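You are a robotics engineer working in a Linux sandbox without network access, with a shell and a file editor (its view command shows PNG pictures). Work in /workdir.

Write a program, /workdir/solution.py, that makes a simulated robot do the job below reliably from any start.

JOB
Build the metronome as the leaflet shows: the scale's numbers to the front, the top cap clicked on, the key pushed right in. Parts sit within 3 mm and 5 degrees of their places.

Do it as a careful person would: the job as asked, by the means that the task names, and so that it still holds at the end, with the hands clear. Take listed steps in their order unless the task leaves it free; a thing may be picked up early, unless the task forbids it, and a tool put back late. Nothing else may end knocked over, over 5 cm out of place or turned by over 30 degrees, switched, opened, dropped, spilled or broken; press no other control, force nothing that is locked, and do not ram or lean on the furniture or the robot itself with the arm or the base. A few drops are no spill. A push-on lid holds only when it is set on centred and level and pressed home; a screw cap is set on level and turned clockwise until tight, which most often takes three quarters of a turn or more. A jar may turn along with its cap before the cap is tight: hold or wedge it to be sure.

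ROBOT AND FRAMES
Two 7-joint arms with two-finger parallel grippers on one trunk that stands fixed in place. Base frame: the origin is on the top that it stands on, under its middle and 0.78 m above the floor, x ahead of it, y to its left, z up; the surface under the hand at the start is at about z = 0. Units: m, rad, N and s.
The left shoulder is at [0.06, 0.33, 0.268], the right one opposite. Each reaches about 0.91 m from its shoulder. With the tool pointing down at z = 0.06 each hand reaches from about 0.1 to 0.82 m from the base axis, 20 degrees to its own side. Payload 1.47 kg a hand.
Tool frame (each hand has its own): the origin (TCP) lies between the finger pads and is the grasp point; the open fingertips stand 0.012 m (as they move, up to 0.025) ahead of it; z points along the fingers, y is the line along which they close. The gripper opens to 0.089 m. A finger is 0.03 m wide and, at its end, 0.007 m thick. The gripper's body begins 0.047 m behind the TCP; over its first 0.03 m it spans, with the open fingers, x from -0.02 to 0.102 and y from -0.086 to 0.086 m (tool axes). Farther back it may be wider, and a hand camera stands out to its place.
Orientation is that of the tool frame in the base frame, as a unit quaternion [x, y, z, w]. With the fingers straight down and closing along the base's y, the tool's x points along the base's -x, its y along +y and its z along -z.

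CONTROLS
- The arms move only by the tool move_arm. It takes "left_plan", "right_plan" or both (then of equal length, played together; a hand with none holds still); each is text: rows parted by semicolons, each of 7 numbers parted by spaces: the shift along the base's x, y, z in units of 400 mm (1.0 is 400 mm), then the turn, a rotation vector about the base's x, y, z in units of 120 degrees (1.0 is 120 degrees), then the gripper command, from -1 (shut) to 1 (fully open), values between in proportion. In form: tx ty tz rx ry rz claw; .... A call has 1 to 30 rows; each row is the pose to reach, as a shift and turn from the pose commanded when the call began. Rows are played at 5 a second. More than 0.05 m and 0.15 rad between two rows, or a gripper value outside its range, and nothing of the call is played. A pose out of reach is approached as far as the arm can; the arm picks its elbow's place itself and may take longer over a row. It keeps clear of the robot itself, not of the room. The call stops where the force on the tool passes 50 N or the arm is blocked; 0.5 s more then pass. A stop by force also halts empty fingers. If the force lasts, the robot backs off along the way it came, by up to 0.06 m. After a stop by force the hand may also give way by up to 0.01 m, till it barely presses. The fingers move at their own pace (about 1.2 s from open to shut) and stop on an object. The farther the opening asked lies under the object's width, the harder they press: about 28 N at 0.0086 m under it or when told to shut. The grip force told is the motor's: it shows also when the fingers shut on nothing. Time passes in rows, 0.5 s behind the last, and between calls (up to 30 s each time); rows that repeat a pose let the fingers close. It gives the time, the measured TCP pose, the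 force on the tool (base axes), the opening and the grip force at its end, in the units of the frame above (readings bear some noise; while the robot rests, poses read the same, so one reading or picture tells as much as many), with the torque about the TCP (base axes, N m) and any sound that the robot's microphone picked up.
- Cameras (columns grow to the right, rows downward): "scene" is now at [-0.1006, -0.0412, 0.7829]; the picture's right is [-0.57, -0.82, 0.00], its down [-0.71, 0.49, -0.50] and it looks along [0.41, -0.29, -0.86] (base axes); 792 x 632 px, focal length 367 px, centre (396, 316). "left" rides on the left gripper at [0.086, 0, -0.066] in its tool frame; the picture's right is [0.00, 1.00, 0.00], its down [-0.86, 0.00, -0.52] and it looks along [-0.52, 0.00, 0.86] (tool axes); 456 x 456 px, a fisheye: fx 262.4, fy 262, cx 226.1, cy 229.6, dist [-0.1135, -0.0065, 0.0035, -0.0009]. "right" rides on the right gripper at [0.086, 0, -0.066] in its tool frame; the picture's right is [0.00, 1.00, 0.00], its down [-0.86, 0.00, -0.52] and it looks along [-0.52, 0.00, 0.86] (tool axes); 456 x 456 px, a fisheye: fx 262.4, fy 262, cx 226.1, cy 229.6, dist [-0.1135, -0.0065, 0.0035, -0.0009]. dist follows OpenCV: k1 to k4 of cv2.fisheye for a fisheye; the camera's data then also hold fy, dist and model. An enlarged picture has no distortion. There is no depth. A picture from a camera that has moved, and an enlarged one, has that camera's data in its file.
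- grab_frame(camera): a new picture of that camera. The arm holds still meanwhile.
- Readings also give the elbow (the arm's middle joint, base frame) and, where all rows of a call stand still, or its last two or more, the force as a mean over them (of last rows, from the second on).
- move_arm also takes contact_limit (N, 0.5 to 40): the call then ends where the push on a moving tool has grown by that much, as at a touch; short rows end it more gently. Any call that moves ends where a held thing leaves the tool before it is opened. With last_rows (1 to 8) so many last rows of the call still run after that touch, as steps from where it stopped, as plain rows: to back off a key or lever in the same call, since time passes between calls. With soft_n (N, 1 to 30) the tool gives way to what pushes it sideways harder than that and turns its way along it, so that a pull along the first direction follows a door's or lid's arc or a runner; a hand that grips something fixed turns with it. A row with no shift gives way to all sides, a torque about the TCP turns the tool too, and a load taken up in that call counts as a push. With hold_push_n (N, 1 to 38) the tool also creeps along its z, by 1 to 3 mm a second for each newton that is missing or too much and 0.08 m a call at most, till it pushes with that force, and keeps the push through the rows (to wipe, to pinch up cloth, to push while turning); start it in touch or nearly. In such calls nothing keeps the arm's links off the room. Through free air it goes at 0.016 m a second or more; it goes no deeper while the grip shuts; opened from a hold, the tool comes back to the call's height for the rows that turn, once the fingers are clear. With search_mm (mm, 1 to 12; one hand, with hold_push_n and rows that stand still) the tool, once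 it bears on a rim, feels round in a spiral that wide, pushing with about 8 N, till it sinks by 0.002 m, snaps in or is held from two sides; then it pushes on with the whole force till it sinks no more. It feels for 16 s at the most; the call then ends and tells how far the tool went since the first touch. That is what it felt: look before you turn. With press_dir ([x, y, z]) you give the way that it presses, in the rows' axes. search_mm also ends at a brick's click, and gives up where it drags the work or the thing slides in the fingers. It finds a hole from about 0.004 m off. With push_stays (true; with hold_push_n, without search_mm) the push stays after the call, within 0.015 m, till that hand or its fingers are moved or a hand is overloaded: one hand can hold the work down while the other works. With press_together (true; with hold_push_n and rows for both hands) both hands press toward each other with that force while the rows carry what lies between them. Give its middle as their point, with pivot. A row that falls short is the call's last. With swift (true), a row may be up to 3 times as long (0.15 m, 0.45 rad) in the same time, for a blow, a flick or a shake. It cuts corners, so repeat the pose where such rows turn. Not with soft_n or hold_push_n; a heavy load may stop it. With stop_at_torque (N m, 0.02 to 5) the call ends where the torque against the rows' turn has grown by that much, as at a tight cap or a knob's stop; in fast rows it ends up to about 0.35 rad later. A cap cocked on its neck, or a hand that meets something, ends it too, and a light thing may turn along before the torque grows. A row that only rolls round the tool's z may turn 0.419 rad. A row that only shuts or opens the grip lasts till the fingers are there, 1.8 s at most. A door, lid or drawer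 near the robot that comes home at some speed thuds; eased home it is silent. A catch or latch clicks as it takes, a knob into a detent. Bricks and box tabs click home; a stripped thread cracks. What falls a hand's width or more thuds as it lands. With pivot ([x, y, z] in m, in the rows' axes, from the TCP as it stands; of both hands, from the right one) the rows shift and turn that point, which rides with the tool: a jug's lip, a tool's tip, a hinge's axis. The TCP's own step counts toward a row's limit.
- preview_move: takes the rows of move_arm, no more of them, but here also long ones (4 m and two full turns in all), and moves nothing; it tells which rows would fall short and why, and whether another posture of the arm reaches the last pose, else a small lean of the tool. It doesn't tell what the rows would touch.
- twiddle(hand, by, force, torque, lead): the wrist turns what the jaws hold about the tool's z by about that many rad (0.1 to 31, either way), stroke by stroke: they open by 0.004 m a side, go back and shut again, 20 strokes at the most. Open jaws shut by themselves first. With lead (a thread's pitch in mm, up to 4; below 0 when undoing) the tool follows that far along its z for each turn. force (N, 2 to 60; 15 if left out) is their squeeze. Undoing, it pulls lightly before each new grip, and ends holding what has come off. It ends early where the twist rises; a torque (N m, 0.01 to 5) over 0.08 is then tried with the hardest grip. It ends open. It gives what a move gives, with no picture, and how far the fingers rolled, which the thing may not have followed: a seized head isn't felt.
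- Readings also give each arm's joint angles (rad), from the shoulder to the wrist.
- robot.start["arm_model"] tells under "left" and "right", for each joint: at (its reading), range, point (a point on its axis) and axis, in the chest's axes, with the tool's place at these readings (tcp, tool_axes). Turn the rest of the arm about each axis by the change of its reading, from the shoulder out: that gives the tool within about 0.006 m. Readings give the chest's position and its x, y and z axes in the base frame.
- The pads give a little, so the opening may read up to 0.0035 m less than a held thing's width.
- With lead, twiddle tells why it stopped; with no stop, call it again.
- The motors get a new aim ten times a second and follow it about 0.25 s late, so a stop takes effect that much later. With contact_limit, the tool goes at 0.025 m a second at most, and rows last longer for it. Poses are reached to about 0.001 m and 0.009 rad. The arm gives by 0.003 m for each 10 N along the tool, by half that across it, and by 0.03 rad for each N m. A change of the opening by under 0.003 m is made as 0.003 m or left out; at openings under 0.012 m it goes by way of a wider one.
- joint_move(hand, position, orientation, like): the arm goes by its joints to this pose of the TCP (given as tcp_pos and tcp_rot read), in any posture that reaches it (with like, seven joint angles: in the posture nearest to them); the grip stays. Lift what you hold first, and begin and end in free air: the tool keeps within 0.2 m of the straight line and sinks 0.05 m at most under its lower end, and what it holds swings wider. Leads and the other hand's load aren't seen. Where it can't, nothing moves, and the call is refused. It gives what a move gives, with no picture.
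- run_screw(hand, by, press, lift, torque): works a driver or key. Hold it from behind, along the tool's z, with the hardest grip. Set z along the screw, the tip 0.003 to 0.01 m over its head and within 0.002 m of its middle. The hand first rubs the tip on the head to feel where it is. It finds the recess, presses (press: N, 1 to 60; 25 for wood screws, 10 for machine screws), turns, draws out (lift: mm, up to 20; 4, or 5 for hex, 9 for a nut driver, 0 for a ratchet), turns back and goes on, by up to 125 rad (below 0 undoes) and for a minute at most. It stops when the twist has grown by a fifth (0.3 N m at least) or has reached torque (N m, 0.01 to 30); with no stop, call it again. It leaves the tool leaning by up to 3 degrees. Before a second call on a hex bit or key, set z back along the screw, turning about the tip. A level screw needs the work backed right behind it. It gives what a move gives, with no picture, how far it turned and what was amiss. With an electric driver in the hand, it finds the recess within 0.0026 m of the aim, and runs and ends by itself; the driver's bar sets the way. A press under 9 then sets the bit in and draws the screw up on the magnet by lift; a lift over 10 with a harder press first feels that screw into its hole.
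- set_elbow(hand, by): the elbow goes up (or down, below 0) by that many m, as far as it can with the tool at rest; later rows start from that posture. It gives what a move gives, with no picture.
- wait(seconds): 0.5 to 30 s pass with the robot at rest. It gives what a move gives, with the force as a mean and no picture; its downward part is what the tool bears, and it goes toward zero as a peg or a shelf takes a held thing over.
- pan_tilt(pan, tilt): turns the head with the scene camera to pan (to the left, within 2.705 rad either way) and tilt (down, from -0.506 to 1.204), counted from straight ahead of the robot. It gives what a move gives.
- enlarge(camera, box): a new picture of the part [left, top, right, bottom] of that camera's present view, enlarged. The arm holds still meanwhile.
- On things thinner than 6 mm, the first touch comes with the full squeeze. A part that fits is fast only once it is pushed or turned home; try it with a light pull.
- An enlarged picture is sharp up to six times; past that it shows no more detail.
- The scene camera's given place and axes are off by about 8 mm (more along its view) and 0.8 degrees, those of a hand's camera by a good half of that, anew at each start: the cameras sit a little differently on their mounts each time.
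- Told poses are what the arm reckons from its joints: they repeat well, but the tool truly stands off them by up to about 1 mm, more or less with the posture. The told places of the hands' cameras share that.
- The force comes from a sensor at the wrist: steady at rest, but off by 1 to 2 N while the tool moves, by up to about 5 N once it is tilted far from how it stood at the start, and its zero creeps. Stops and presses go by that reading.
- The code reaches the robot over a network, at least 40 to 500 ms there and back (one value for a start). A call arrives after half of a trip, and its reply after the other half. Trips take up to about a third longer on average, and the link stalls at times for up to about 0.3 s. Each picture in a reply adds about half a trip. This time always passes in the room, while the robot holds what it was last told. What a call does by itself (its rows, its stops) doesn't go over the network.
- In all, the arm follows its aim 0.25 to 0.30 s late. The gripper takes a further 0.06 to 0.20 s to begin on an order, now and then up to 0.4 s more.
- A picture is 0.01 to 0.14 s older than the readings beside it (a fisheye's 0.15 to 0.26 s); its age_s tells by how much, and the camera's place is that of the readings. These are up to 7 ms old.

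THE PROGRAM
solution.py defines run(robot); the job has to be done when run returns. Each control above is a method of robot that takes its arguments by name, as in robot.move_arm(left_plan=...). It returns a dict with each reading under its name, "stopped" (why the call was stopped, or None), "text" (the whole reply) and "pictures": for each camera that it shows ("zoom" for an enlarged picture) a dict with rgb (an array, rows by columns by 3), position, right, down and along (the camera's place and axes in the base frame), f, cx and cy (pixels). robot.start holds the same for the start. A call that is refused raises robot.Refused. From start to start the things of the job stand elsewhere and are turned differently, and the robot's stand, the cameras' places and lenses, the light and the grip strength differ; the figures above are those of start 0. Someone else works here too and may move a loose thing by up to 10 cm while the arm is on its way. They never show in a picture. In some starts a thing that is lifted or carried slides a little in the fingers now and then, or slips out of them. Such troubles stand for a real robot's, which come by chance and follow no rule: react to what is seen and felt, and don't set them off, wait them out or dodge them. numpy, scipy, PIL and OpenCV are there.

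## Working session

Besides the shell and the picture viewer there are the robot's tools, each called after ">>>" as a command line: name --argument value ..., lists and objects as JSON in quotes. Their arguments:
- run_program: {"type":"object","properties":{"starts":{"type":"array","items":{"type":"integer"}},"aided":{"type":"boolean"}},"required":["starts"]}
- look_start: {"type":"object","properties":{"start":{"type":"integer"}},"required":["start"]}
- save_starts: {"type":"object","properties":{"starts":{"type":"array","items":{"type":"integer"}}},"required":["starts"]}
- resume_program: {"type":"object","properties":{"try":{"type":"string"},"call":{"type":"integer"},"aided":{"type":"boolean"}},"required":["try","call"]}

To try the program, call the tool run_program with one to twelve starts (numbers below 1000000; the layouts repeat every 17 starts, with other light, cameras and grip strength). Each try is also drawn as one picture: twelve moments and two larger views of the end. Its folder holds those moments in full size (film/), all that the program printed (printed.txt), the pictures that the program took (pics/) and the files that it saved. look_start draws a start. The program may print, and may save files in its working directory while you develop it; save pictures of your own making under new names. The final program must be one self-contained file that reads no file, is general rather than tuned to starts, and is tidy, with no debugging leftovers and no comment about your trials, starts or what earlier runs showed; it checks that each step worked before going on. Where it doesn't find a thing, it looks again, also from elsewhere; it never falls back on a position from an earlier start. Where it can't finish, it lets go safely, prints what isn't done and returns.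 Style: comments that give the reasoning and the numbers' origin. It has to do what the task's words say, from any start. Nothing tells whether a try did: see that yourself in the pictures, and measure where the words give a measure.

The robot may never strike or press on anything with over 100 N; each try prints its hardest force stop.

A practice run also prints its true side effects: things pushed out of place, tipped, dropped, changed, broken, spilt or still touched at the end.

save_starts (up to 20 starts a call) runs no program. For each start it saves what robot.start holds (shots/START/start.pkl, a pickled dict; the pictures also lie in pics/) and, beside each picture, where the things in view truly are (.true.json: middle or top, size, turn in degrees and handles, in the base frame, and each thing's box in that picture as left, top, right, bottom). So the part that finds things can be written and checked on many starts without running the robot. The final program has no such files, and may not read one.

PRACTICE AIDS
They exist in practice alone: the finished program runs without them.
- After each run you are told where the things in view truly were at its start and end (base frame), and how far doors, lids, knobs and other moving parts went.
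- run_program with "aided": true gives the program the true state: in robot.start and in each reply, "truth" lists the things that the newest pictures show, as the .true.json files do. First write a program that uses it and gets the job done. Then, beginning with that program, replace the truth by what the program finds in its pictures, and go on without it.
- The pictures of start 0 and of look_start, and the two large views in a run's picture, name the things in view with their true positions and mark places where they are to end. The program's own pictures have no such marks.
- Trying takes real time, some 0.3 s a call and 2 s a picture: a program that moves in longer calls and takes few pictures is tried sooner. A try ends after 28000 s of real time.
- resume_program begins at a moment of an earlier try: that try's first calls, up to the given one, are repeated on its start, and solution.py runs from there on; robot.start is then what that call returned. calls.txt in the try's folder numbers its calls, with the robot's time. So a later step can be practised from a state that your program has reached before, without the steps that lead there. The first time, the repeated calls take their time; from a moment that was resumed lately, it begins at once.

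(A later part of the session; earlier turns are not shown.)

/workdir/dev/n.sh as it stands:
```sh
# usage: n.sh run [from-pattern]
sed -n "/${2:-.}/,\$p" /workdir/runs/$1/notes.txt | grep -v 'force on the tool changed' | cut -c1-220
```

>>> run_program --starts '[5,8,11,14,16]' --aided true

```text
start 5: the program ran to its end; ended at 1543 s after 457 calls; force stops 0; side effects: none; picture: runs/037_start5/film.png
truly, at the start (base frame, m): clockwork movement middle [0.261, -0.143, 0.028], turned -140.0 degrees; tempo scale middle [0.309, -0.275, 0.083], turned -90.0 degrees; pendulum rod middle [0.302, -0.203, 0.086], turned -90.0 degrees; sliding weight middle [0.205, -0.295, 0.016], turned 172.0 degrees; pyramid case middle [0.207, -0.569, 0.1], turned 20.0 degrees; winding key middle [0.211, -0.701, 0.022], turned -90.0 degrees; top cap middle [0.315, -0.69, 0.022], turned 83.0 degrees; mug middle [0.588, -0.219, 0.588], turned -95.0 degrees; silver bangle middle [0.28, -0.92, 0.006], turned 0.0 degrees; desk calculator seven button middle [0.538, -0.363, 0.561], slid to -0.0 (shut 0.0, open 0.003); bench lamp middle [0.501, -0.09, 0.228], turned -90.0 degrees; ultrasonic cleaner start button middle [0.407, -0.82, 0.048], slid to -0.0 (shut 0.0, open 0.003); desk calculator eight button middle [0.564, -0.361, 0.561], slid to -0.0 (shut 0.0, open 0.003); desk calculator four button middle [0.54, -0.389, 0.561], slid to -0.0 (shut 0.0, open 0.003); desk calculator nine button middle [0.59, -0.359, 0.561], slid to -0.0 (shut 0.0, open 0.003); running medal middle [0.36, -0.93, 0.003], turned 0.0 degrees
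truly, at the end (base frame, m): clockwork movement middle [0.258, -0.409, 0.044], turned -91.0 degrees; tempo scale middle [0.256, -0.409, 0.127], turned -91.0 degrees; pendulum rod middle [0.326, -0.316, 0.013], turned 0.0 degrees; sliding weight middle [0.205, -0.295, 0.016], turned 172.0 degrees; pyramid case middle [0.207, -0.569, 0.1], turned 20.0 degrees; top cap middle [0.315, -0.69, 0.022], turned 83.0 degrees; leaflet middle [0.45, -0.41, 0.154], turned -90.0 degrees; metronome plinth middle [0.26, -0.41, 0.023], turned -90.0 degrees; project board middle [0.259, -0.41, 0.019], turned -90.0 degrees; rechargeable battery middle [0.552, 0.055, 0.547], turned -92.0 degrees; ultrasonic cleaner lid middle [0.497, -0.76, 0.124], turned to -0.0 degrees (shut 0.0, open 100.0); ultrasonic cleaner middle [0.478, -0.76, 0.06], turned -90.0 degrees; rechargeable battery middle [0.558, -0.521, 0.547], turned -125.0 degrees; desk calculator clear button middle [0.545, -0.441, 0.561], slid to -0.0 (shut 0.0, open 0.003); battery tester middle [0.587, -0.042, 0.563], turned -4.0 degrees; desk calculator one button middle [0.542, -0.415, 0.561], slid to -0.0 (shut 0.0, open 0.003)
truly, parts that move: desk calculator seven button slides from 0 (shut) to 3 (open) mm: -0 at the start, -0 to -0 on the way, -0 at the end; ultrasonic cleaner start button slides from 0 (shut) to 3 (open) mm: -0 at the start, -0 to -0 on the way, -0 at the end; desk calculator eight button slides from 0 (shut) to 3 (open) mm: -0 at the start, -0 to -0 on the way, -0 at the end; desk calculator four button slides from 0 (shut) to 3 (open) mm: -0 at the start, -0 to -0 on the way, -0 at the end; desk calculator nine button slides from 0 (shut) to 3 (open) mm: -0 at the start, -0 to -0 on the way, -0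 at the end; ultrasonic cleaner lid turns from 0 (shut) to 100 (open) degrees: -0 at the start, -0 to -0 on the way, -0 at the end; desk calculator one button slides from 0 (shut) to 3 (open) mm: -0 at the start, -0 to -0 on the way, -0 at the end; desk calculator clear button slides from 0 (shut) to 3 (open) mm: -0 at the start, -0 to -0 on the way, -0 at the end
Trying again: the movement slipped out of the fingers.
Trying again: the rod slipped out of the fingers.
Trying again: the fingers shut to 0.0 mm on the rod.
Trying again: the hand can't get at the rod.
Trying again: the hand can't get at the rod.
Trying again: the hand can't get at the rod.
Stopped: the hand can't get at the rod. Not fitted: rod, weight, case, cap, key.

start 8: the program ran to its end; ended at 774 s after 314 calls; force stops 0; side effects: none; picture: runs/037_start8/film.png
truly, at the start (base frame, m): clockwork movement middle [0.21, -0.2, 0.028], turned 169.0 degrees; tempo scale middle [0.309, -0.175, 0.083], turned -90.0 degrees; pendulum rod middle [0.302, -0.103, 0.086], turned -90.0 degrees; sliding weight middle [0.217, -0.03, 0.016], turned -82.0 degrees; pyramid case middle [0.228, -0.455, 0.1], turned -114.0 degrees; winding key middle [0.211, -0.601, 0.022], turned -90.0 degrees; top cap middle [0.28, -0.606, 0.022], turned -49.0 degrees; mug middle [0.588, -0.119, 0.588], turned -95.0 degrees; desk calculator seven button middle [0.553, -0.264, 0.561], slid to -0.0 (shut 0.0, open 0.003); desk calculator eight button middle [0.579, -0.262, 0.561], slid to -0.0 (shut 0.0, open 0.003); desk calculator four button middle [0.556, -0.29, 0.561], slid to -0.0 (shut 0.0, open 0.003); desk calculator middle [0.594, -0.278, 0.549], turned 6.0 degrees; silver bangle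 middle [0.28, -0.82, 0.006], turned 0.0 degrees; bench lamp middle [0.501, 0.01, 0.228], turned -90.0 degrees; ultrasonic cleaner start button middle [0.407, -0.72, 0.048], slid to -0.0 (shut 0.0, open 0.003)
truly, at the end (base frame, m): clockwork movement middle [0.257, -0.309, 0.044], turned -91.0 degrees; tempo scale middle [0.255, -0.31, 0.127], turned -91.0 degrees; pendulum rod middle [0.24, -0.306, 0.116], turned -105.0 degrees; sliding weight middle [0.209, -0.284, 0.034], turned -83.0 degrees; pyramid case middle [0.228, -0.455, 0.1], turned -114.0 degrees; top cap middle [0.28, -0.606, 0.022], turned -49.0 degrees; leaflet middle [0.45, -0.31, 0.154], turned -90.0 degrees; metronome plinth middle [0.259, -0.31, 0.023], turned -90.0 degrees; project board middle [0.259, -0.31, 0.019], turned -90.0 degrees; bench lamp middle [0.501, 0.01, 0.228], turned -90.0 degrees; bench lamp switch middle [0.573, -0.037, 0.022], slid to -0.0 (shut 0.0, open 0.002); battery tester middle [0.595, 0.034, 0.563], turned 2.0 degrees; battery tester contact spring middle [0.575, 0.005, 0.574], slid to -0.0 (shut 0.0, open 0.002); cell phone middle [0.596, 0.01, 0.545], turned -80.0 degrees; coin middle [0.413, 0.214, 0.005], turned -141.0 degrees; coin middle [0.388, 0.223, 0.005], turned -71.0 degrees
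truly, parts that move: desk calculator seven button slides from 0 (shut) to 3 (open) mm: -0 at the start, -0 to -0 on the way, -0 at the end; desk calculator eight button slides from 0 (shut) to 3 (open) mm: -0 at the start, -0 to -0 on the way, -0 at the end; desk calculator four button slides from 0 (shut) to 3 (open) mm: -0 at the start, -0 to -0 on the way, -0 at the end; ultrasonic cleaner start button slides from 0 (shut) to 3 (open) mm: -0 at the start, -0 to -0 on the way, -0 at the end; ultrasonic cleaner lid turns from 0 (shut) to 100 (open) degrees: -0 at the start, -0 to -0 on the way, -0 at the end; bench lamp switch slides from 0 (shut) to 2 (open) mm: -0 at the start, -0 to -0 on the way, -0 at the end; battery tester contact spring slides from 0 (shut) to 2 (open) mm: -0 at the start, -0 to -0 on the way, -0 at the end
Trying again: the movement slipped out of the fingers.
Trying again: the weight slipped out of the fingers.
Trying again: the hand can't get at the weight.
Trying again: the hand can't get at the weight.
Trying again: the hand can't get at the weight.
Stopped: the hand can't get at the weight. Not fitted: weight, case, cap, key.

start 11: the program ran to its end; ended at 930 s after 408 calls; force stops 0; side effects: none; picture: runs/037_start11/film.png
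truly, at the start (base frame, m): clockwork movement middle [0.22, -0.135, 0.028], turned -82.0 degrees; tempo scale middle [0.309, -0.125, 0.083], turned -90.0 degrees; pendulum rod middle [0.302, -0.053, 0.086], turned -90.0 degrees; sliding weight middle [0.231, -0.041, 0.016], turned 40.0 degrees; pyramid case middle [0.264, -0.396, 0.1], turned -177.0 degrees; winding key middle [0.211, -0.551, 0.022], turned -90.0 degrees; top cap middle [0.31, -0.546, 0.022], turned 47.0 degrees; mug middle [0.588, -0.069, 0.588], turned -95.0 degrees; desk calculator middle [0.598, -0.227, 0.549], turned 7.0 degrees; silver bangle middle [0.28, -0.77, 0.006], turned 0.0 degrees; bench lamp middle [0.501, 0.06, 0.228], turned -90.0 degrees; leaflet middle [0.45, -0.26, 0.154], turned -90.0 degrees; denim patch middle [0.263, -0.946, 0.001], its own corners [[0.198, -1.015, 0.001], [0.326, -1.008, 0.005], [0.325, -0.881, 0.001], [0.197, -0.887, 0.001]], 100% lying open; running medal middle [0.36, -0.78, 0.003], turned 0.0 degrees; ultrasonic cleaner start button middle [0.407, -0.67, 0.048], slid to -0.0 (shut 0.0, open 0.003)
truly, at the end (base frame, m): clockwork movement middle [0.258, -0.259, 0.044], turned -92.0 degrees; tempo scale middle [0.256, -0.259, 0.127], turned -91.0 degrees; pendulum rod middle [0.239, -0.26, 0.115], turned -106.0 degrees; sliding weight middle [0.24, -0.261, 0.135], turned 111.0 degrees; pyramid case middle [0.26, -0.26, 0.116], turned -90.0 degrees; winding key middle [0.255, -0.303, 0.047], turned -91.0 degrees; top cap middle [0.247, -0.26, 0.219], turned 90.0 degrees; ultrasonic cleaner lid middle [0.497, -0.61, 0.124], turned to -0.0 degrees (shut 0.0, open 100.0); ultrasonic cleaner start button middle [0.407, -0.67, 0.048], slid to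 -0.0 (shut 0.0, open 0.003); ultrasonic cleaner middle [0.478, -0.61, 0.06], turned -90.0 degrees; leaflet middle [0.45, -0.26, 0.154], turned -90.0 degrees; metronome plinth middle [0.26, -0.26, 0.023], turned -90.0 degrees; project board middle [0.259, -0.26, 0.019], turned -90.0 degrees; silver bangle middle [0.28, -0.77, 0.006], turned 0.0 degrees; running medal middle [0.36, -0.78, 0.003], turned 0.0 degrees; pencil cup middle [0.6, -0.47, 0.048], turned 0.0 degrees
truly, parts that move: ultrasonic cleaner start button slides from 0 (shut) to 3 (open) mm: -0 at the start, -0 to -0 on the way, -0 at the end; ultrasonic cleaner lid turns from 0 (shut) to 100 (open) degrees: -0 at the start, -0 to -0 on the way, -0 at the end; sewing machine presser foot lever slides from 0 (shut) to 16 (open) mm: 0 at the start, 0 to 0 on the way, 0 at the end; bench lamp switch slides from 0 (shut) to 2 (open) mm: -0 at the start, -0 to -0 on the way, -0 at the end
Trying again: the movement slipped out of the fingers.
Trying again: the weight slipped out of the fingers.
Trying again: the cap slipped out of the fingers.
The metronome is built.

start 14: the program ran to its end; ended at 677 s after 286 calls; force stops 0; side effects: none; picture: runs/037_start14/film.png
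truly, at the start (base frame, m): clockwork movement middle [0.258, -0.187, 0.028], turned -6.0 degrees; tempo scale middle [0.309, -0.175, 0.083], turned -90.0 degrees; pendulum rod middle [0.302, -0.103, 0.086], turned -90.0 degrees; sliding weight middle [0.26, -0.127, 0.016], turned -98.0 degrees; pyramid case middle [0.222, -0.452, 0.1], turned 78.0 degrees; winding key middle [0.211, -0.601, 0.022], turned -90.0 degrees; top cap middle [0.286, -0.592, 0.022], turned -72.0 degrees; mug middle [0.588, -0.119, 0.588], turned -95.0 degrees; silver bangle middle [0.28, -0.82, 0.006], turned 0.0 degrees; desk calculator seven button middle [0.542, -0.258, 0.561], slid to -0.0 (shut 0.0, open 0.003); desk calculator eight button middle [0.568, -0.256, 0.561], slid to -0.0 (shut 0.0, open 0.003); desk calculator four button middle [0.544, -0.284, 0.561], slid to -0.0 (shut 0.0, open 0.003); desk calculator nine button middle [0.594, -0.254, 0.561], slid to -0.0 (shut 0.0, open 0.003); desk calculator middle [0.582, -0.273, 0.549], turned 4.0 degrees; desk calculator five button middle [0.57, -0.282, 0.561], slid to -0.0 (shut 0.0, open 0.003); desk calculator one button middle [0.546, -0.31, 0.561], slid to -0.0 (shut 0.0, open 0.003)
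truly, at the end (base frame, m): clockwork movement middle [0.258, -0.309, 0.044], turned -91.0 degrees; tempo scale middle [0.256, -0.309, 0.127], turned -91.0 degrees; pendulum rod middle [0.238, -0.308, 0.116], turned -105.0 degrees; sliding weight middle [0.256, -0.141, 0.018], turned -16.0 degrees; pyramid case middle [0.222, -0.452, 0.1], turned 78.0 degrees; winding key middle [0.211, -0.601, 0.022], turned -90.0 degrees; top cap middle [0.286, -0.592, 0.022], turned -72.0 degrees; leaflet middle [0.45, -0.31, 0.154], turned -90.0 degrees; metronome plinth middle [0.26, -0.31, 0.023], turned -90.0 degrees; project board middle [0.259, -0.31, 0.019], turned -90.0 degrees; bench lamp middle [0.501, 0.01, 0.228], turned -90.0 degrees; bench lamp switch middle [0.573, -0.037, 0.022], slid to -0.0 (shut 0.0, open 0.002); charging pad plug middle [0.688, -0.18, 0.15], turned -90.0 degrees; battery tester middle [0.577, 0.051, 0.563], turned 8.0 degrees; battery tester contact spring middle [0.559, 0.02, 0.574], slid to -0.0 (shut 0.0, open 0.002); cell phone middle [0.58, 0.027, 0.545], turned -75.0 degrees
truly, parts that move: desk calculator seven button slides from 0 (shut) to 3 (open) mm: -0 at the start, -0 to -0 on the way, -0 at the end; desk calculator eight button slides from 0 (shut) to 3 (open) mm: -0 at the start, -0 to -0 on the way, -0 at the end; desk calculator four button slides from 0 (shut) to 3 (open) mm: -0 at the start, -0 to -0 on the way, -0 at the end; desk calculator nine button slides from 0 (shut) to 3 (open) mm: -0 at the start, -0 to -0 on the way, -0 at the end; desk calculator five button slides from 0 (shut) to 3 (open) mm: -0 at the start, -0 to -0 on the way, -0 at the end; desk calculator one button slides from 0 (shut) to 3 (open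) mm: -0 at the start, -0 to -0 on the way, -0 at the end; ultrasonic cleaner start button slides from 0 (shut) to 3 (open) mm: -0 at the start, -0 to -0 on the way, -0 at the end; ultrasonic cleaner lid turns from 0 (shut) to 100 (open) degrees: -0 at the start, -0 to -0 on the way, -0 at the end
Trying again: the movement slipped out of the fingers.
Trying again: the weight slipped out of the fingers.
Trying again: the hand can't get at the weight.
Trying again: the hand can't get at the weight.
Trying again: the hand can't get at the weight.
Stopped: the hand can't get at the weight. Not fitted: weight, case, cap, key.

start 16: the program ran to its end; ended at 2100 s after 749 calls; force stops 0; side effects: none; picture: runs/037_start16/film.png
truly, at the start (base frame, m): clockwork movement middle [0.259, -0.253, 0.028], turned -87.0 degrees; tempo scale middle [0.309, -0.225, 0.083], turned -90.0 degrees; pendulum rod middle [0.302, -0.153, 0.086], turned -90.0 degrees; sliding weight middle [0.278, -0.072, 0.016], turned 61.0 degrees; pyramid case middle [0.232, -0.541, 0.1], turned 174.0 degrees; winding key middle [0.211, -0.651, 0.022], turned -90.0 degrees; top cap middle [0.296, -0.645, 0.022], turned -90.0 degrees; cell phone middle [0.593, -0.034, 0.545], turned -85.0 degrees; mug middle [0.588, -0.169, 0.588], turned -95.0 degrees; silver bangle middle [0.28, -0.87, 0.006], turned 0.0 degrees; desk calculator seven button middle [0.555, -0.319, 0.561], slid to -0.0 (shut 0.0, open 0.003); bench lamp middle [0.501, -0.04, 0.228], turned -90.0 degrees; ultrasonic cleaner start button middle [0.407, -0.77, 0.048], slid to -0.0 (shut 0.0, open 0.003); desk calculator eight button middle [0.581, -0.318, 0.561], slid to -0.0 (shut 0.0, open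 0.003); desk calculator four button middle [0.555, -0.345, 0.561], slid to -0.0 (shut 0.0, open 0.003); running medal middle [0.36, -0.88, 0.003], turned 0.0 degrees
truly, at the end (base frame, m): clockwork movement middle [0.258, -0.358, 0.044], turned -92.0 degrees; tempo scale middle [0.256, -0.357, 0.127], turned -92.0 degrees; pendulum rod middle [0.24, -0.359, 0.115], turned -107.0 degrees; sliding weight middle [0.24, -0.361, 0.135], turned 51.0 degrees; pyramid case middle [0.259, -0.36, 0.116], turned -90.0 degrees; winding key middle [0.255, -0.402, 0.046], turned -91.0 degrees; top cap middle [0.246, -0.36, 0.219], turned -90.0 degrees; ultrasonic cleaner lid middle [0.497, -0.71, 0.124], turned to -0.0 degrees (shut 0.0, open 100.0); ultrasonic cleaner start button middle [0.407, -0.77, 0.048], slid to -0.0 (shut 0.0, open 0.003); ultrasonic cleaner middle [0.478, -0.71, 0.06], turned -90.0 degrees; leaflet middle [0.45, -0.36, 0.154], turned -90.0 degrees; metronome plinth middle [0.26, -0.359, 0.023], turned -90.0 degrees; project board middle [0.259, -0.36, 0.019], turned -90.0 degrees; silver bangle middle [0.28, -0.87, 0.006], turned 0.0 degrees; battery tester middle [0.594, -0.01, 0.563], turned -3.0 degrees; cell phone middle [0.593, -0.034, 0.545], turned -85.0 degrees
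truly, parts that move: desk calculator seven button slides from 0 (shut) to 3 (open) mm: -0 at the start, -0 to -0 on the way, -0 at the end; ultrasonic cleaner start button slides from 0 (shut) to 3 (open) mm: -0 at the start, -0 to -0 on the way, -0 at the end; desk calculator eight button slides from 0 (shut) to 3 (open) mm: -0 at the start, -0 to -0 on the way, -0 at the end; desk calculator four button slides from 0 (shut) to 3 (open) mm: -0 at the start, -0 to -0 on the way, -0 at the end; ultrasonic cleaner lid turns from 0 (shut) to 100 (open) degrees: -0 at the start, -0 to -0 on the way, -0 at the end; desk calculator one button slides from 0 (shut) to 3 (open) mm: -0 at the start, -0 to -0 on the way, -0 at the end; desk calculator clear button slides from 0 (shut) to 3 (open) mm: -0 at the start, -0 to -0 on the way, -0 at the end; desk calculator zero button slides from 0 (shut) to 3 (open) mm: -0 at the start, -0 to -0 on the way, -0 at the end
Trying again: the movement slipped out of the fingers.
Trying again: the hand can't get at the movement.
Trying again: the hand can't get at the movement.
Trying again: the weight slipped out of the fingers.
Trying again: the cap slipped out of the fingers.
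Trying again: the cap is not where it was.
Trying again: the cap is not where it was.
The metronome is built.
```

```bash
cd /workdir; F=' (find|likely|print|proud|check|off|aim|base|see|sight) '; echo --5; sh dev/n.sh 037_start5 '== rod' | grep -v -E "$F" | cut -c1-150 | head -26; for s in 8 14; do echo --$s; sh dev/n.sh 037_start$s '== weight' | grep -v -E "$F" | cut -c1-150 | head -8; done; echo --16; sh dev/n.sh 037_start16 DROP | grep -E ' (hunt|==|TROUBLE|DROP|rake|raked|down|rim) ' | cut -c1-130
```

```text
--5
123 == rod 1 False False
132 SLID
132 held rod [1.5 0.3 -31.4 0.1 -0.4 -0.1] 0.42 0.42
133 stop stopped in row 4 (right hand): the held thing left the tool; the commanded pose is now the measured one
133 TROUBLE the rod slipped out of the fingers
165 hunt rod [331.3 -272.5 13.1] [344.9 -256.4 -4.0] 120.18 0.37
174 hunt rod [321.1 -311.6 13.2] [319.6 -312.8 13.9] 88.22 0.45
183 hunt rod [258.5 -392.1 12.9] [247.2 -353.0 8.0] 101.21 0.30
192 hunt rod [322.0 -363.3 13.1] [319.8 -312.5 14.1] 88.18 0.44
201 hunt rod [305.2 -392.1 12.9] [348.1 -372.4 4.8] 89.45 0.43
211 hunt rod [398.7 -795.1 12.9] [386.0 -779.4 36.1] 83.54 0.37
211 == rod 45 False [-78.3 286.2 5.0 46.7 80.9 -46.7]
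217 down [-0.1 -0.6 -0.5 -0.2 -0.2 0.0] [-0.5 -0.1 0.8]
218 TROUBLE the fingers shut to 0.0 mm on the rod
250 hunt rod [330.7 -279.9 13.2] [324.4 -312.5 14.6] 87.95 0.46
259 hunt rod [322.9 -311.5 13.2] [324.3 -312.3 14.0] 87.98 0.46
268 hunt rod [258.5 -392.3 12.9] [244.4 -350.8 8.4] 78.45 0.39
277 hunt rod [328.3 -383.7 13.1] [348.0 -438.3 5.3] 74.09 0.32
286 hunt rod [320.9 -246.3 13.2] [345.7 -214.1 14.0] 87.59 0.44
295 hunt rod [394.2 -794.9 12.9] [386.0 -786.2 38.8] 99.34 0.33
295 TROUBLE the hand can't get at the rod
328 hunt rod [334.1 -277.9 13.2] [325.7 -311.5 15.1] 88.02 0.46
337 hunt rod [325.9 -311.3 13.1] [325.5 -311.7 14.9] 88.21 0.46
346 hunt rod [261.0 -393.8 12.9] [262.6 -416.2 5.0] 83.53 0.34
355 hunt rod [329.6 -381.8 13.1] [325.1 -311.8 14.2] 87.90 0.48
367 hunt rod [454.9 -797.5 12.9] [441.6 -788.5 29.7] 67.14 0.36
--8
164 == weight 0 False False
173 held weight [0.8 -0.1 0.2 -0.1 -1.0 -0.0] 0.69 0.70
174 DROP [224.9 -272.5 222.2 -178.5 -8.4 0.2]
177 stop the held thing left the tool
177 TROUBLE the weight slipped out of the fingers
206 hunt weight [328.0 -175.8 18.5] [304.1 -182.5 17.1] 89.52 0.53
217 hunt weight [351.2 -152.6 18.5] [309.2 -169.0 19.4] 91.54 0.46
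231 hunt weight [176.3 45.5 18.5] [178.7 26.3 8.4] 93.68 0.45
--14
151 == weight 0 False False
160 held weight [-0.4 -0.8 -0.2 -0.0 0.4 -0.1] 0.60 0.59
161 DROP [254.8 -130.8 128.5 173.8 46.8 0.2]
164 stop the held thing left the tool
164 TROUBLE the weight slipped out of the fingers
193 hunt weight [255.7 -139.9 18.5] [256.3 -141.3 17.8] 89.74 0.53
204 hunt weight [312.3 -178.8 18.5] [306.5 -182.9 7.5] 99.07 0.57
204 TROUBLE the hand can't get at the weight
--16
36 DROP [252.9 -317.6 100.4 179.7 1.8 -8.5]
39 TROUBLE the movement slipped out of the fingers
66 hunt movement [255.9 -344.0 33.6] [265.6 -345.9 31.2] 129.86 0.42
75 hunt movement [255.2 -312.5 33.6] [245.0 -344.8 14.6] 139.64 0.52
84 hunt movement [285.9 -347.2 32.0] [325.3 -329.5 3.4] 90.28 0.37
93 hunt movement [287.3 -250.1 33.6] [319.4 -273.4 9.5] 108.84 0.30
102 hunt movement [267.7 -273.3 32.0] [295.3 -315.4 9.9] 109.43 0.50
111 hunt movement [230.2 -326.8 25.0] [256.2 -343.6 23.2] 105.77 0.40
111 TROUBLE the hand can't get at the movement
139 hunt movement [254.1 -345.9 33.6] [268.3 -300.8 -5.0] 101.39 0.60
139 TROUBLE the hand can't get at the movement
167 hunt movement [256.1 -346.0 33.6] [265.5 -345.5 31.1] 129.99 0.47
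176 hunt movement [286.5 -346.9 32.0] [325.5 -329.2 2.3] 90.25 0.40
185 hunt movement [253.3 -312.7 33.6] [249.6 -345.2 25.3] 114.72 0.48
194 hunt movement [267.4 -272.1 32.0] [287.9 -315.4 9.7] 109.52 0.44
203 hunt movement [286.8 -249.2 33.6] [320.9 -270.1 1.0] 161.50 0.38
212 hunt movement [226.0 -331.0 32.0] [251.3 -344.4 51.8] 20.89 0.70
212 == movement 11 False False
215 down [0.2 -0.0 -0.3 0.1 -0.3 0.1] [-0.3 0.0 0.8]
234 == scale 1 False False
268 == rod 1 False False
302 == weight 0 False False
312 DROP [264.5 -134.4 95.7 -175.2 -37.6 0.4]
315 TROUBLE the weight slipped out of the fingers
344 hunt weight [267.7 -112.8 18.4] [268.3 -113.2 17.2] 89.67 0.67
347 rake [32.5 247.6 29.8 -0.0 155.0 0.2] [-0.2 -0.2 -0.3 -0.1 0.0 0.0] [-50.0 0.0 0.0] [0.8 1.0 1.0]
348 raked [16.8 247.8 29.7 -0.0 155.0 0.2] [0.9 1.1 0.7]
378 hunt weight [223.4 -668.2 16.0] [220.2 -678.8 21.9] 89.53 0.32
387 hunt weight [251.6 -113.1 18.4] [252.4 -113.9 17.1] 90.42 0.59
387 == weight 22 False [-8.0 256.5 5.2 -31.3 18.1 116.8]
390 down [0.1 0.1 -0.3 0.2 -0.1 0.2] [0.0 0.6 0.9]
427 hunt weight [251.1 -106.0 16.0] [251.8 -105.0 15.4] 0.35 0.71
427 == weight 0 False False
463 == weight 0 True False
486 == weight 0 True False
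511 == weight 0 True False
534 == case 0 False False
570 rim 10
570 == cap 8 False False
579 DROP [296.1 -645.3 158.1 155.4 -90.4 0.5]
582 TROUBLE the cap slipped out of the fingers
601 TROUBLE the cap is not where it was
620 rim 12
620 == cap 11 False False
622 TROUBLE the cap is not where it was
640 hunt cap [296.4 -642.4 21.5] [296.2 -645.1 21.4] 0.52 0.62
643 rim -8
643 == cap 8 False False
673 == key 0 False False
```

```bash
cd /workdir && ls && wc -l src/*.py && cat dev/build.sh dev/ed.py && cat src/a_geom.py src/b_arm.py
```

```text
dev
pics
runs
shots
solution.py
src
src_016
src_019
src_022
src_023
src_027
src_030
src_036
start0
   107 src/a_geom.py
   108 src/b_arm.py
   103 src/c_shape.py
   326 src/d_parts.py
   259 src/e_vision.py
    54 src/f_camera.py
   346 src/g_bench.py
   339 src/h_eyes.py
   410 src/j_job.py
  2052 total
cd /workdir; cat src/[a-z]_*.py $1 dev/logger.py > solution.py; python -c "import solution"
import glob
def sub(key,*pairs):
    p=glob.glob(f'/workdir/src/{key}_*.py')[0]; s=open(p).read()
    for a,b in zip(pairs[::2],pairs[1::2]):
        assert s.count(a)==1,(s.count(a),a); s=s.replace(a,b)
    open(p,'w').write(s)
def between(key,a,b,new):
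    p=glob.glob(f'/workdir/src/{key}_*.py')[0]; s=open(p).read()
    i=s.index(a); j=s.index(b,i+1) if b else len(s)
    open(p,'w').write(s[:i]+new+s[j:])
"""Builds the metronome in the leaflet's order with the right arm.

Every part is described by its edges. The hand camera is first calibrated on
the plinth; after that a part is found by fitting its edges to pictures, is
looked at again in the fingers, and is steered onto its seat by what one and
the same picture shows of both. It is lowered under a force limit, and its
place is measured once more after the hand has let go.

Poses are 4 x 4 matrices in the base frame; units are m, rad and N.
"""
from functools import lru_cache

import cv2
import numpy as np
from scipy.optimize import least_squares
from scipy.spatial import ConvexHull
from scipy.spatial.distance import cdist
from scipy.spatial.transform import Rotation

MM = 0.001
DEG = np.pi / 180
inv = np.linalg.inv
norm = np.linalg.norm


class Trouble(Exception):
    """A step did not go as it should; it may be tried again."""


# ------------------------------------------------------------------ geometry

def shift(x=0.0, y=0.0, z=0.0):
    pose = np.eye(4)
    pose[:3, 3] = x, y, z
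    return pose


def turn(x=0.0, y=0.0, z=0.0):
    """The pose that turns by the rotation vector (x, y, z)."""
    pose = np.eye(4)
    pose[:3, :3] = cv2.Rodrigues(np.array([x, y, z], float))[0]
    return pose


def headings(degrees):
    return [turn(z=yaw * DEG) for yaw in degrees]


def turn_about(point, yaw):
    return shift(*point) @ turn(z=yaw) @ shift(*-point)


def nudge(six):
    """The pose for three shifts and three turns."""
    pose = turn(*six[3:])
    pose[:3, 3] = six[:3]
    return pose


def place_of(pose):
    return pose[:3, 3].copy()


def turn_of(pose):
    return Rotation.from_matrix(pose[:3, :3]).as_rotvec()


def moved_to(pose, place):
    pose = pose.copy()
    pose[:3, 3] = place
    return pose


def at_height(pose, z):
    return moved_to(pose, (pose[0, 3], pose[1, 3], z))


def apply(pose, points):
    return np.asarray(points) @ pose[:3, :3].T + pose[:3, 3]


def unit(vectors):
    return vectors / np.maximum(norm(vectors, axis=-1, keepdims=True), 1e-12)


def wrap(angle, period=2 * np.pi, middle=0.0):
    """The angle, changed by whole periods to lie nearest to middle."""
    return (angle - middle + period / 2) % period - period / 2 + middle


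def yaw_of(pose):
    """Heading of the x axis, read off the y axis, which a lean leaves level."""
    side = np.sign(pose[2, 2])
    return np.arctan2(-side * pose[0, 1], side * pose[1, 1])


def tilt_of(pose):
    return np.arccos(np.clip(pose[2, 2], -1, 1))


def hand_pose(place, yaw, lean=0.0):
    """Fingers down, with the camera on the side that yaw points to.

    A lean above zero tips the fingers toward the camera's side, so that the
    camera looks more steeply down.
    """
    return shift(*place) @ turn(z=yaw) @ turn(x=np.pi) @ turn(y=lean)


# ----------------------------------------------------------------------- arm

FULL_OPENING = 0.089
ROW_SHIFT, ROW_TURN = 0.4, 120 * DEG        # the units of a row


def finger_reach(opening):
    """How far the fingertips stand ahead of the TCP at this opening.

    The fingers swing on 55 mm links, which stand straight at an opening of
    18 mm: that gives the stated 12 mm when open and 25 mm at the most.
    """
    return np.sqrt(0.055 ** 2 - (opening / 2 - 0.009) ** 2) - 0.030


def rows_between(start, goal, step=0.035, swing=0.0):
    """Evenly spaced poses up to goal. swing tells about how far the yaw changes."""
    swing = wrap(yaw_of(goal) - yaw_of(start), middle=swing)
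    tip = turn_of(inv(turn(z=swing) @ start) @ goal)
    way = place_of(goal) - place_of(start)
    # A row may turn by 0.15 rad at the most.
    count = int(np.ceil(max(norm(way) / step, (abs(swing) + norm(tip)) / 0.14, 1)))
    return [moved_to(turn(z=swing * share) @ start @ turn(*tip * share),
                     place_of(start) + way * share)
            for share in np.arange(1, count + 1) / count]


class Arm:
    """One arm: turns absolute poses into rows and keeps the last readings."""

    def __init__(self, robot, side):
        self.robot, self.side = robot, side
        self.model = robot.start["arm_model"][side]
        self.heard = ""
        self.read(robot.start)
        self.aim = self.pose
        self.asked = FULL_OPENING

    def read(self, reply):
        self.reply = reply
        self.heard += reply.get("heard") or ""
        self.pose = shift(*reply[self.side + "_tcp_pos"])
        self.pose[:3, :3] = Rotation.from_quat(reply[self.side + "_tcp_rot"]).as_matrix()
        self.force = np.array(reply[self.side + "_force"])
        self.opening = reply[self.side + "_opening"]
        self.joints = np.array(reply[self.side + "_joint angles"])

    def wound_yaw(self):
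        """The hand's yaw, counted on past a half turn as the wrist is wound.

        With the last joint at zero the camera faces away from the shoulder.
        """
        outward = place_of(self.pose) - self.model["point"][0]
        middle = np.arctan2(outward[1], outward[0]) + self.model["axis"][6][2] * self.joints[6]
        return wrap(yaw_of(self.aim), middle=middle)

    def play(self, poses, **options):
        """Plays the poses as rows. Returns why they stopped, or None."""
        poses = list(poses)
        while poses:
            rows, last = [], None
            while poses and len(rows) < 30:
                spin = turn_of(poses[0] @ inv(self.aim))
                if norm(spin) > 2.9:        # a rotation vector flips at a half turn
                    break
                last = poses.pop(0)
                step = place_of(last) - place_of(self.aim)
                row = [*step / ROW_SHIFT, *spin / ROW_TURN, 2 * self.asked / FULL_OPENING - 1]
                rows.append(" ".join("%.6f" % number for number in row))
            try:
                self.read(self.robot.move_arm(**{self.side + "_plan": "; ".join(rows)}, **options))
            except self.robot.Refused as refusal:
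                return "refused: %s" % refusal
            # Well past the stated accuracy and the arm's give under the present force.
            slack = 5 * MM + 0.6 * MM * norm(self.force)
            short = ("out of reach" in self.reply["text"]
                     or norm(place_of(last) - place_of(self.pose)) > slack)
            if "lies on the row's line" in (self.reply["stopped"] or ""):
                way = unit(place_of(last) - place_of(self.aim))
                self.aim = shift(*way * (way @ (place_of(self.pose) - place_of(last)))) @ last
                return self.reply["stopped"]
            if self.reply["stopped"] or short:
                self.aim = self.pose
                return self.reply["stopped"] or "fell short"
            self.aim = last
        return None

    def move(self, goal, step=0.035, rest=0, **options):
        """Goes straight to goal and stays there for rest rows."""
        return self.play(rows_between(self.aim, goal, step) + [goal] * rest, **options)

    def trim(self):
        """In free air, takes the aim half way to the measured pose.

        Rows count from the robot's own aim, which a stop changes by an untold mm or two.
        """
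        off = inv(self.aim) @ self.pose
        self.aim = self.aim @ nudge(np.r_[place_of(off), turn_of(off)] / 2)

    def set_opening(self, opening):
        """Sets the opening that the next rows ask for."""
        self.asked = min(opening, FULL_OPENING)

    def grip(self, opening):
        self.set_opening(opening)
        return self.play([self.aim] * 3)
```

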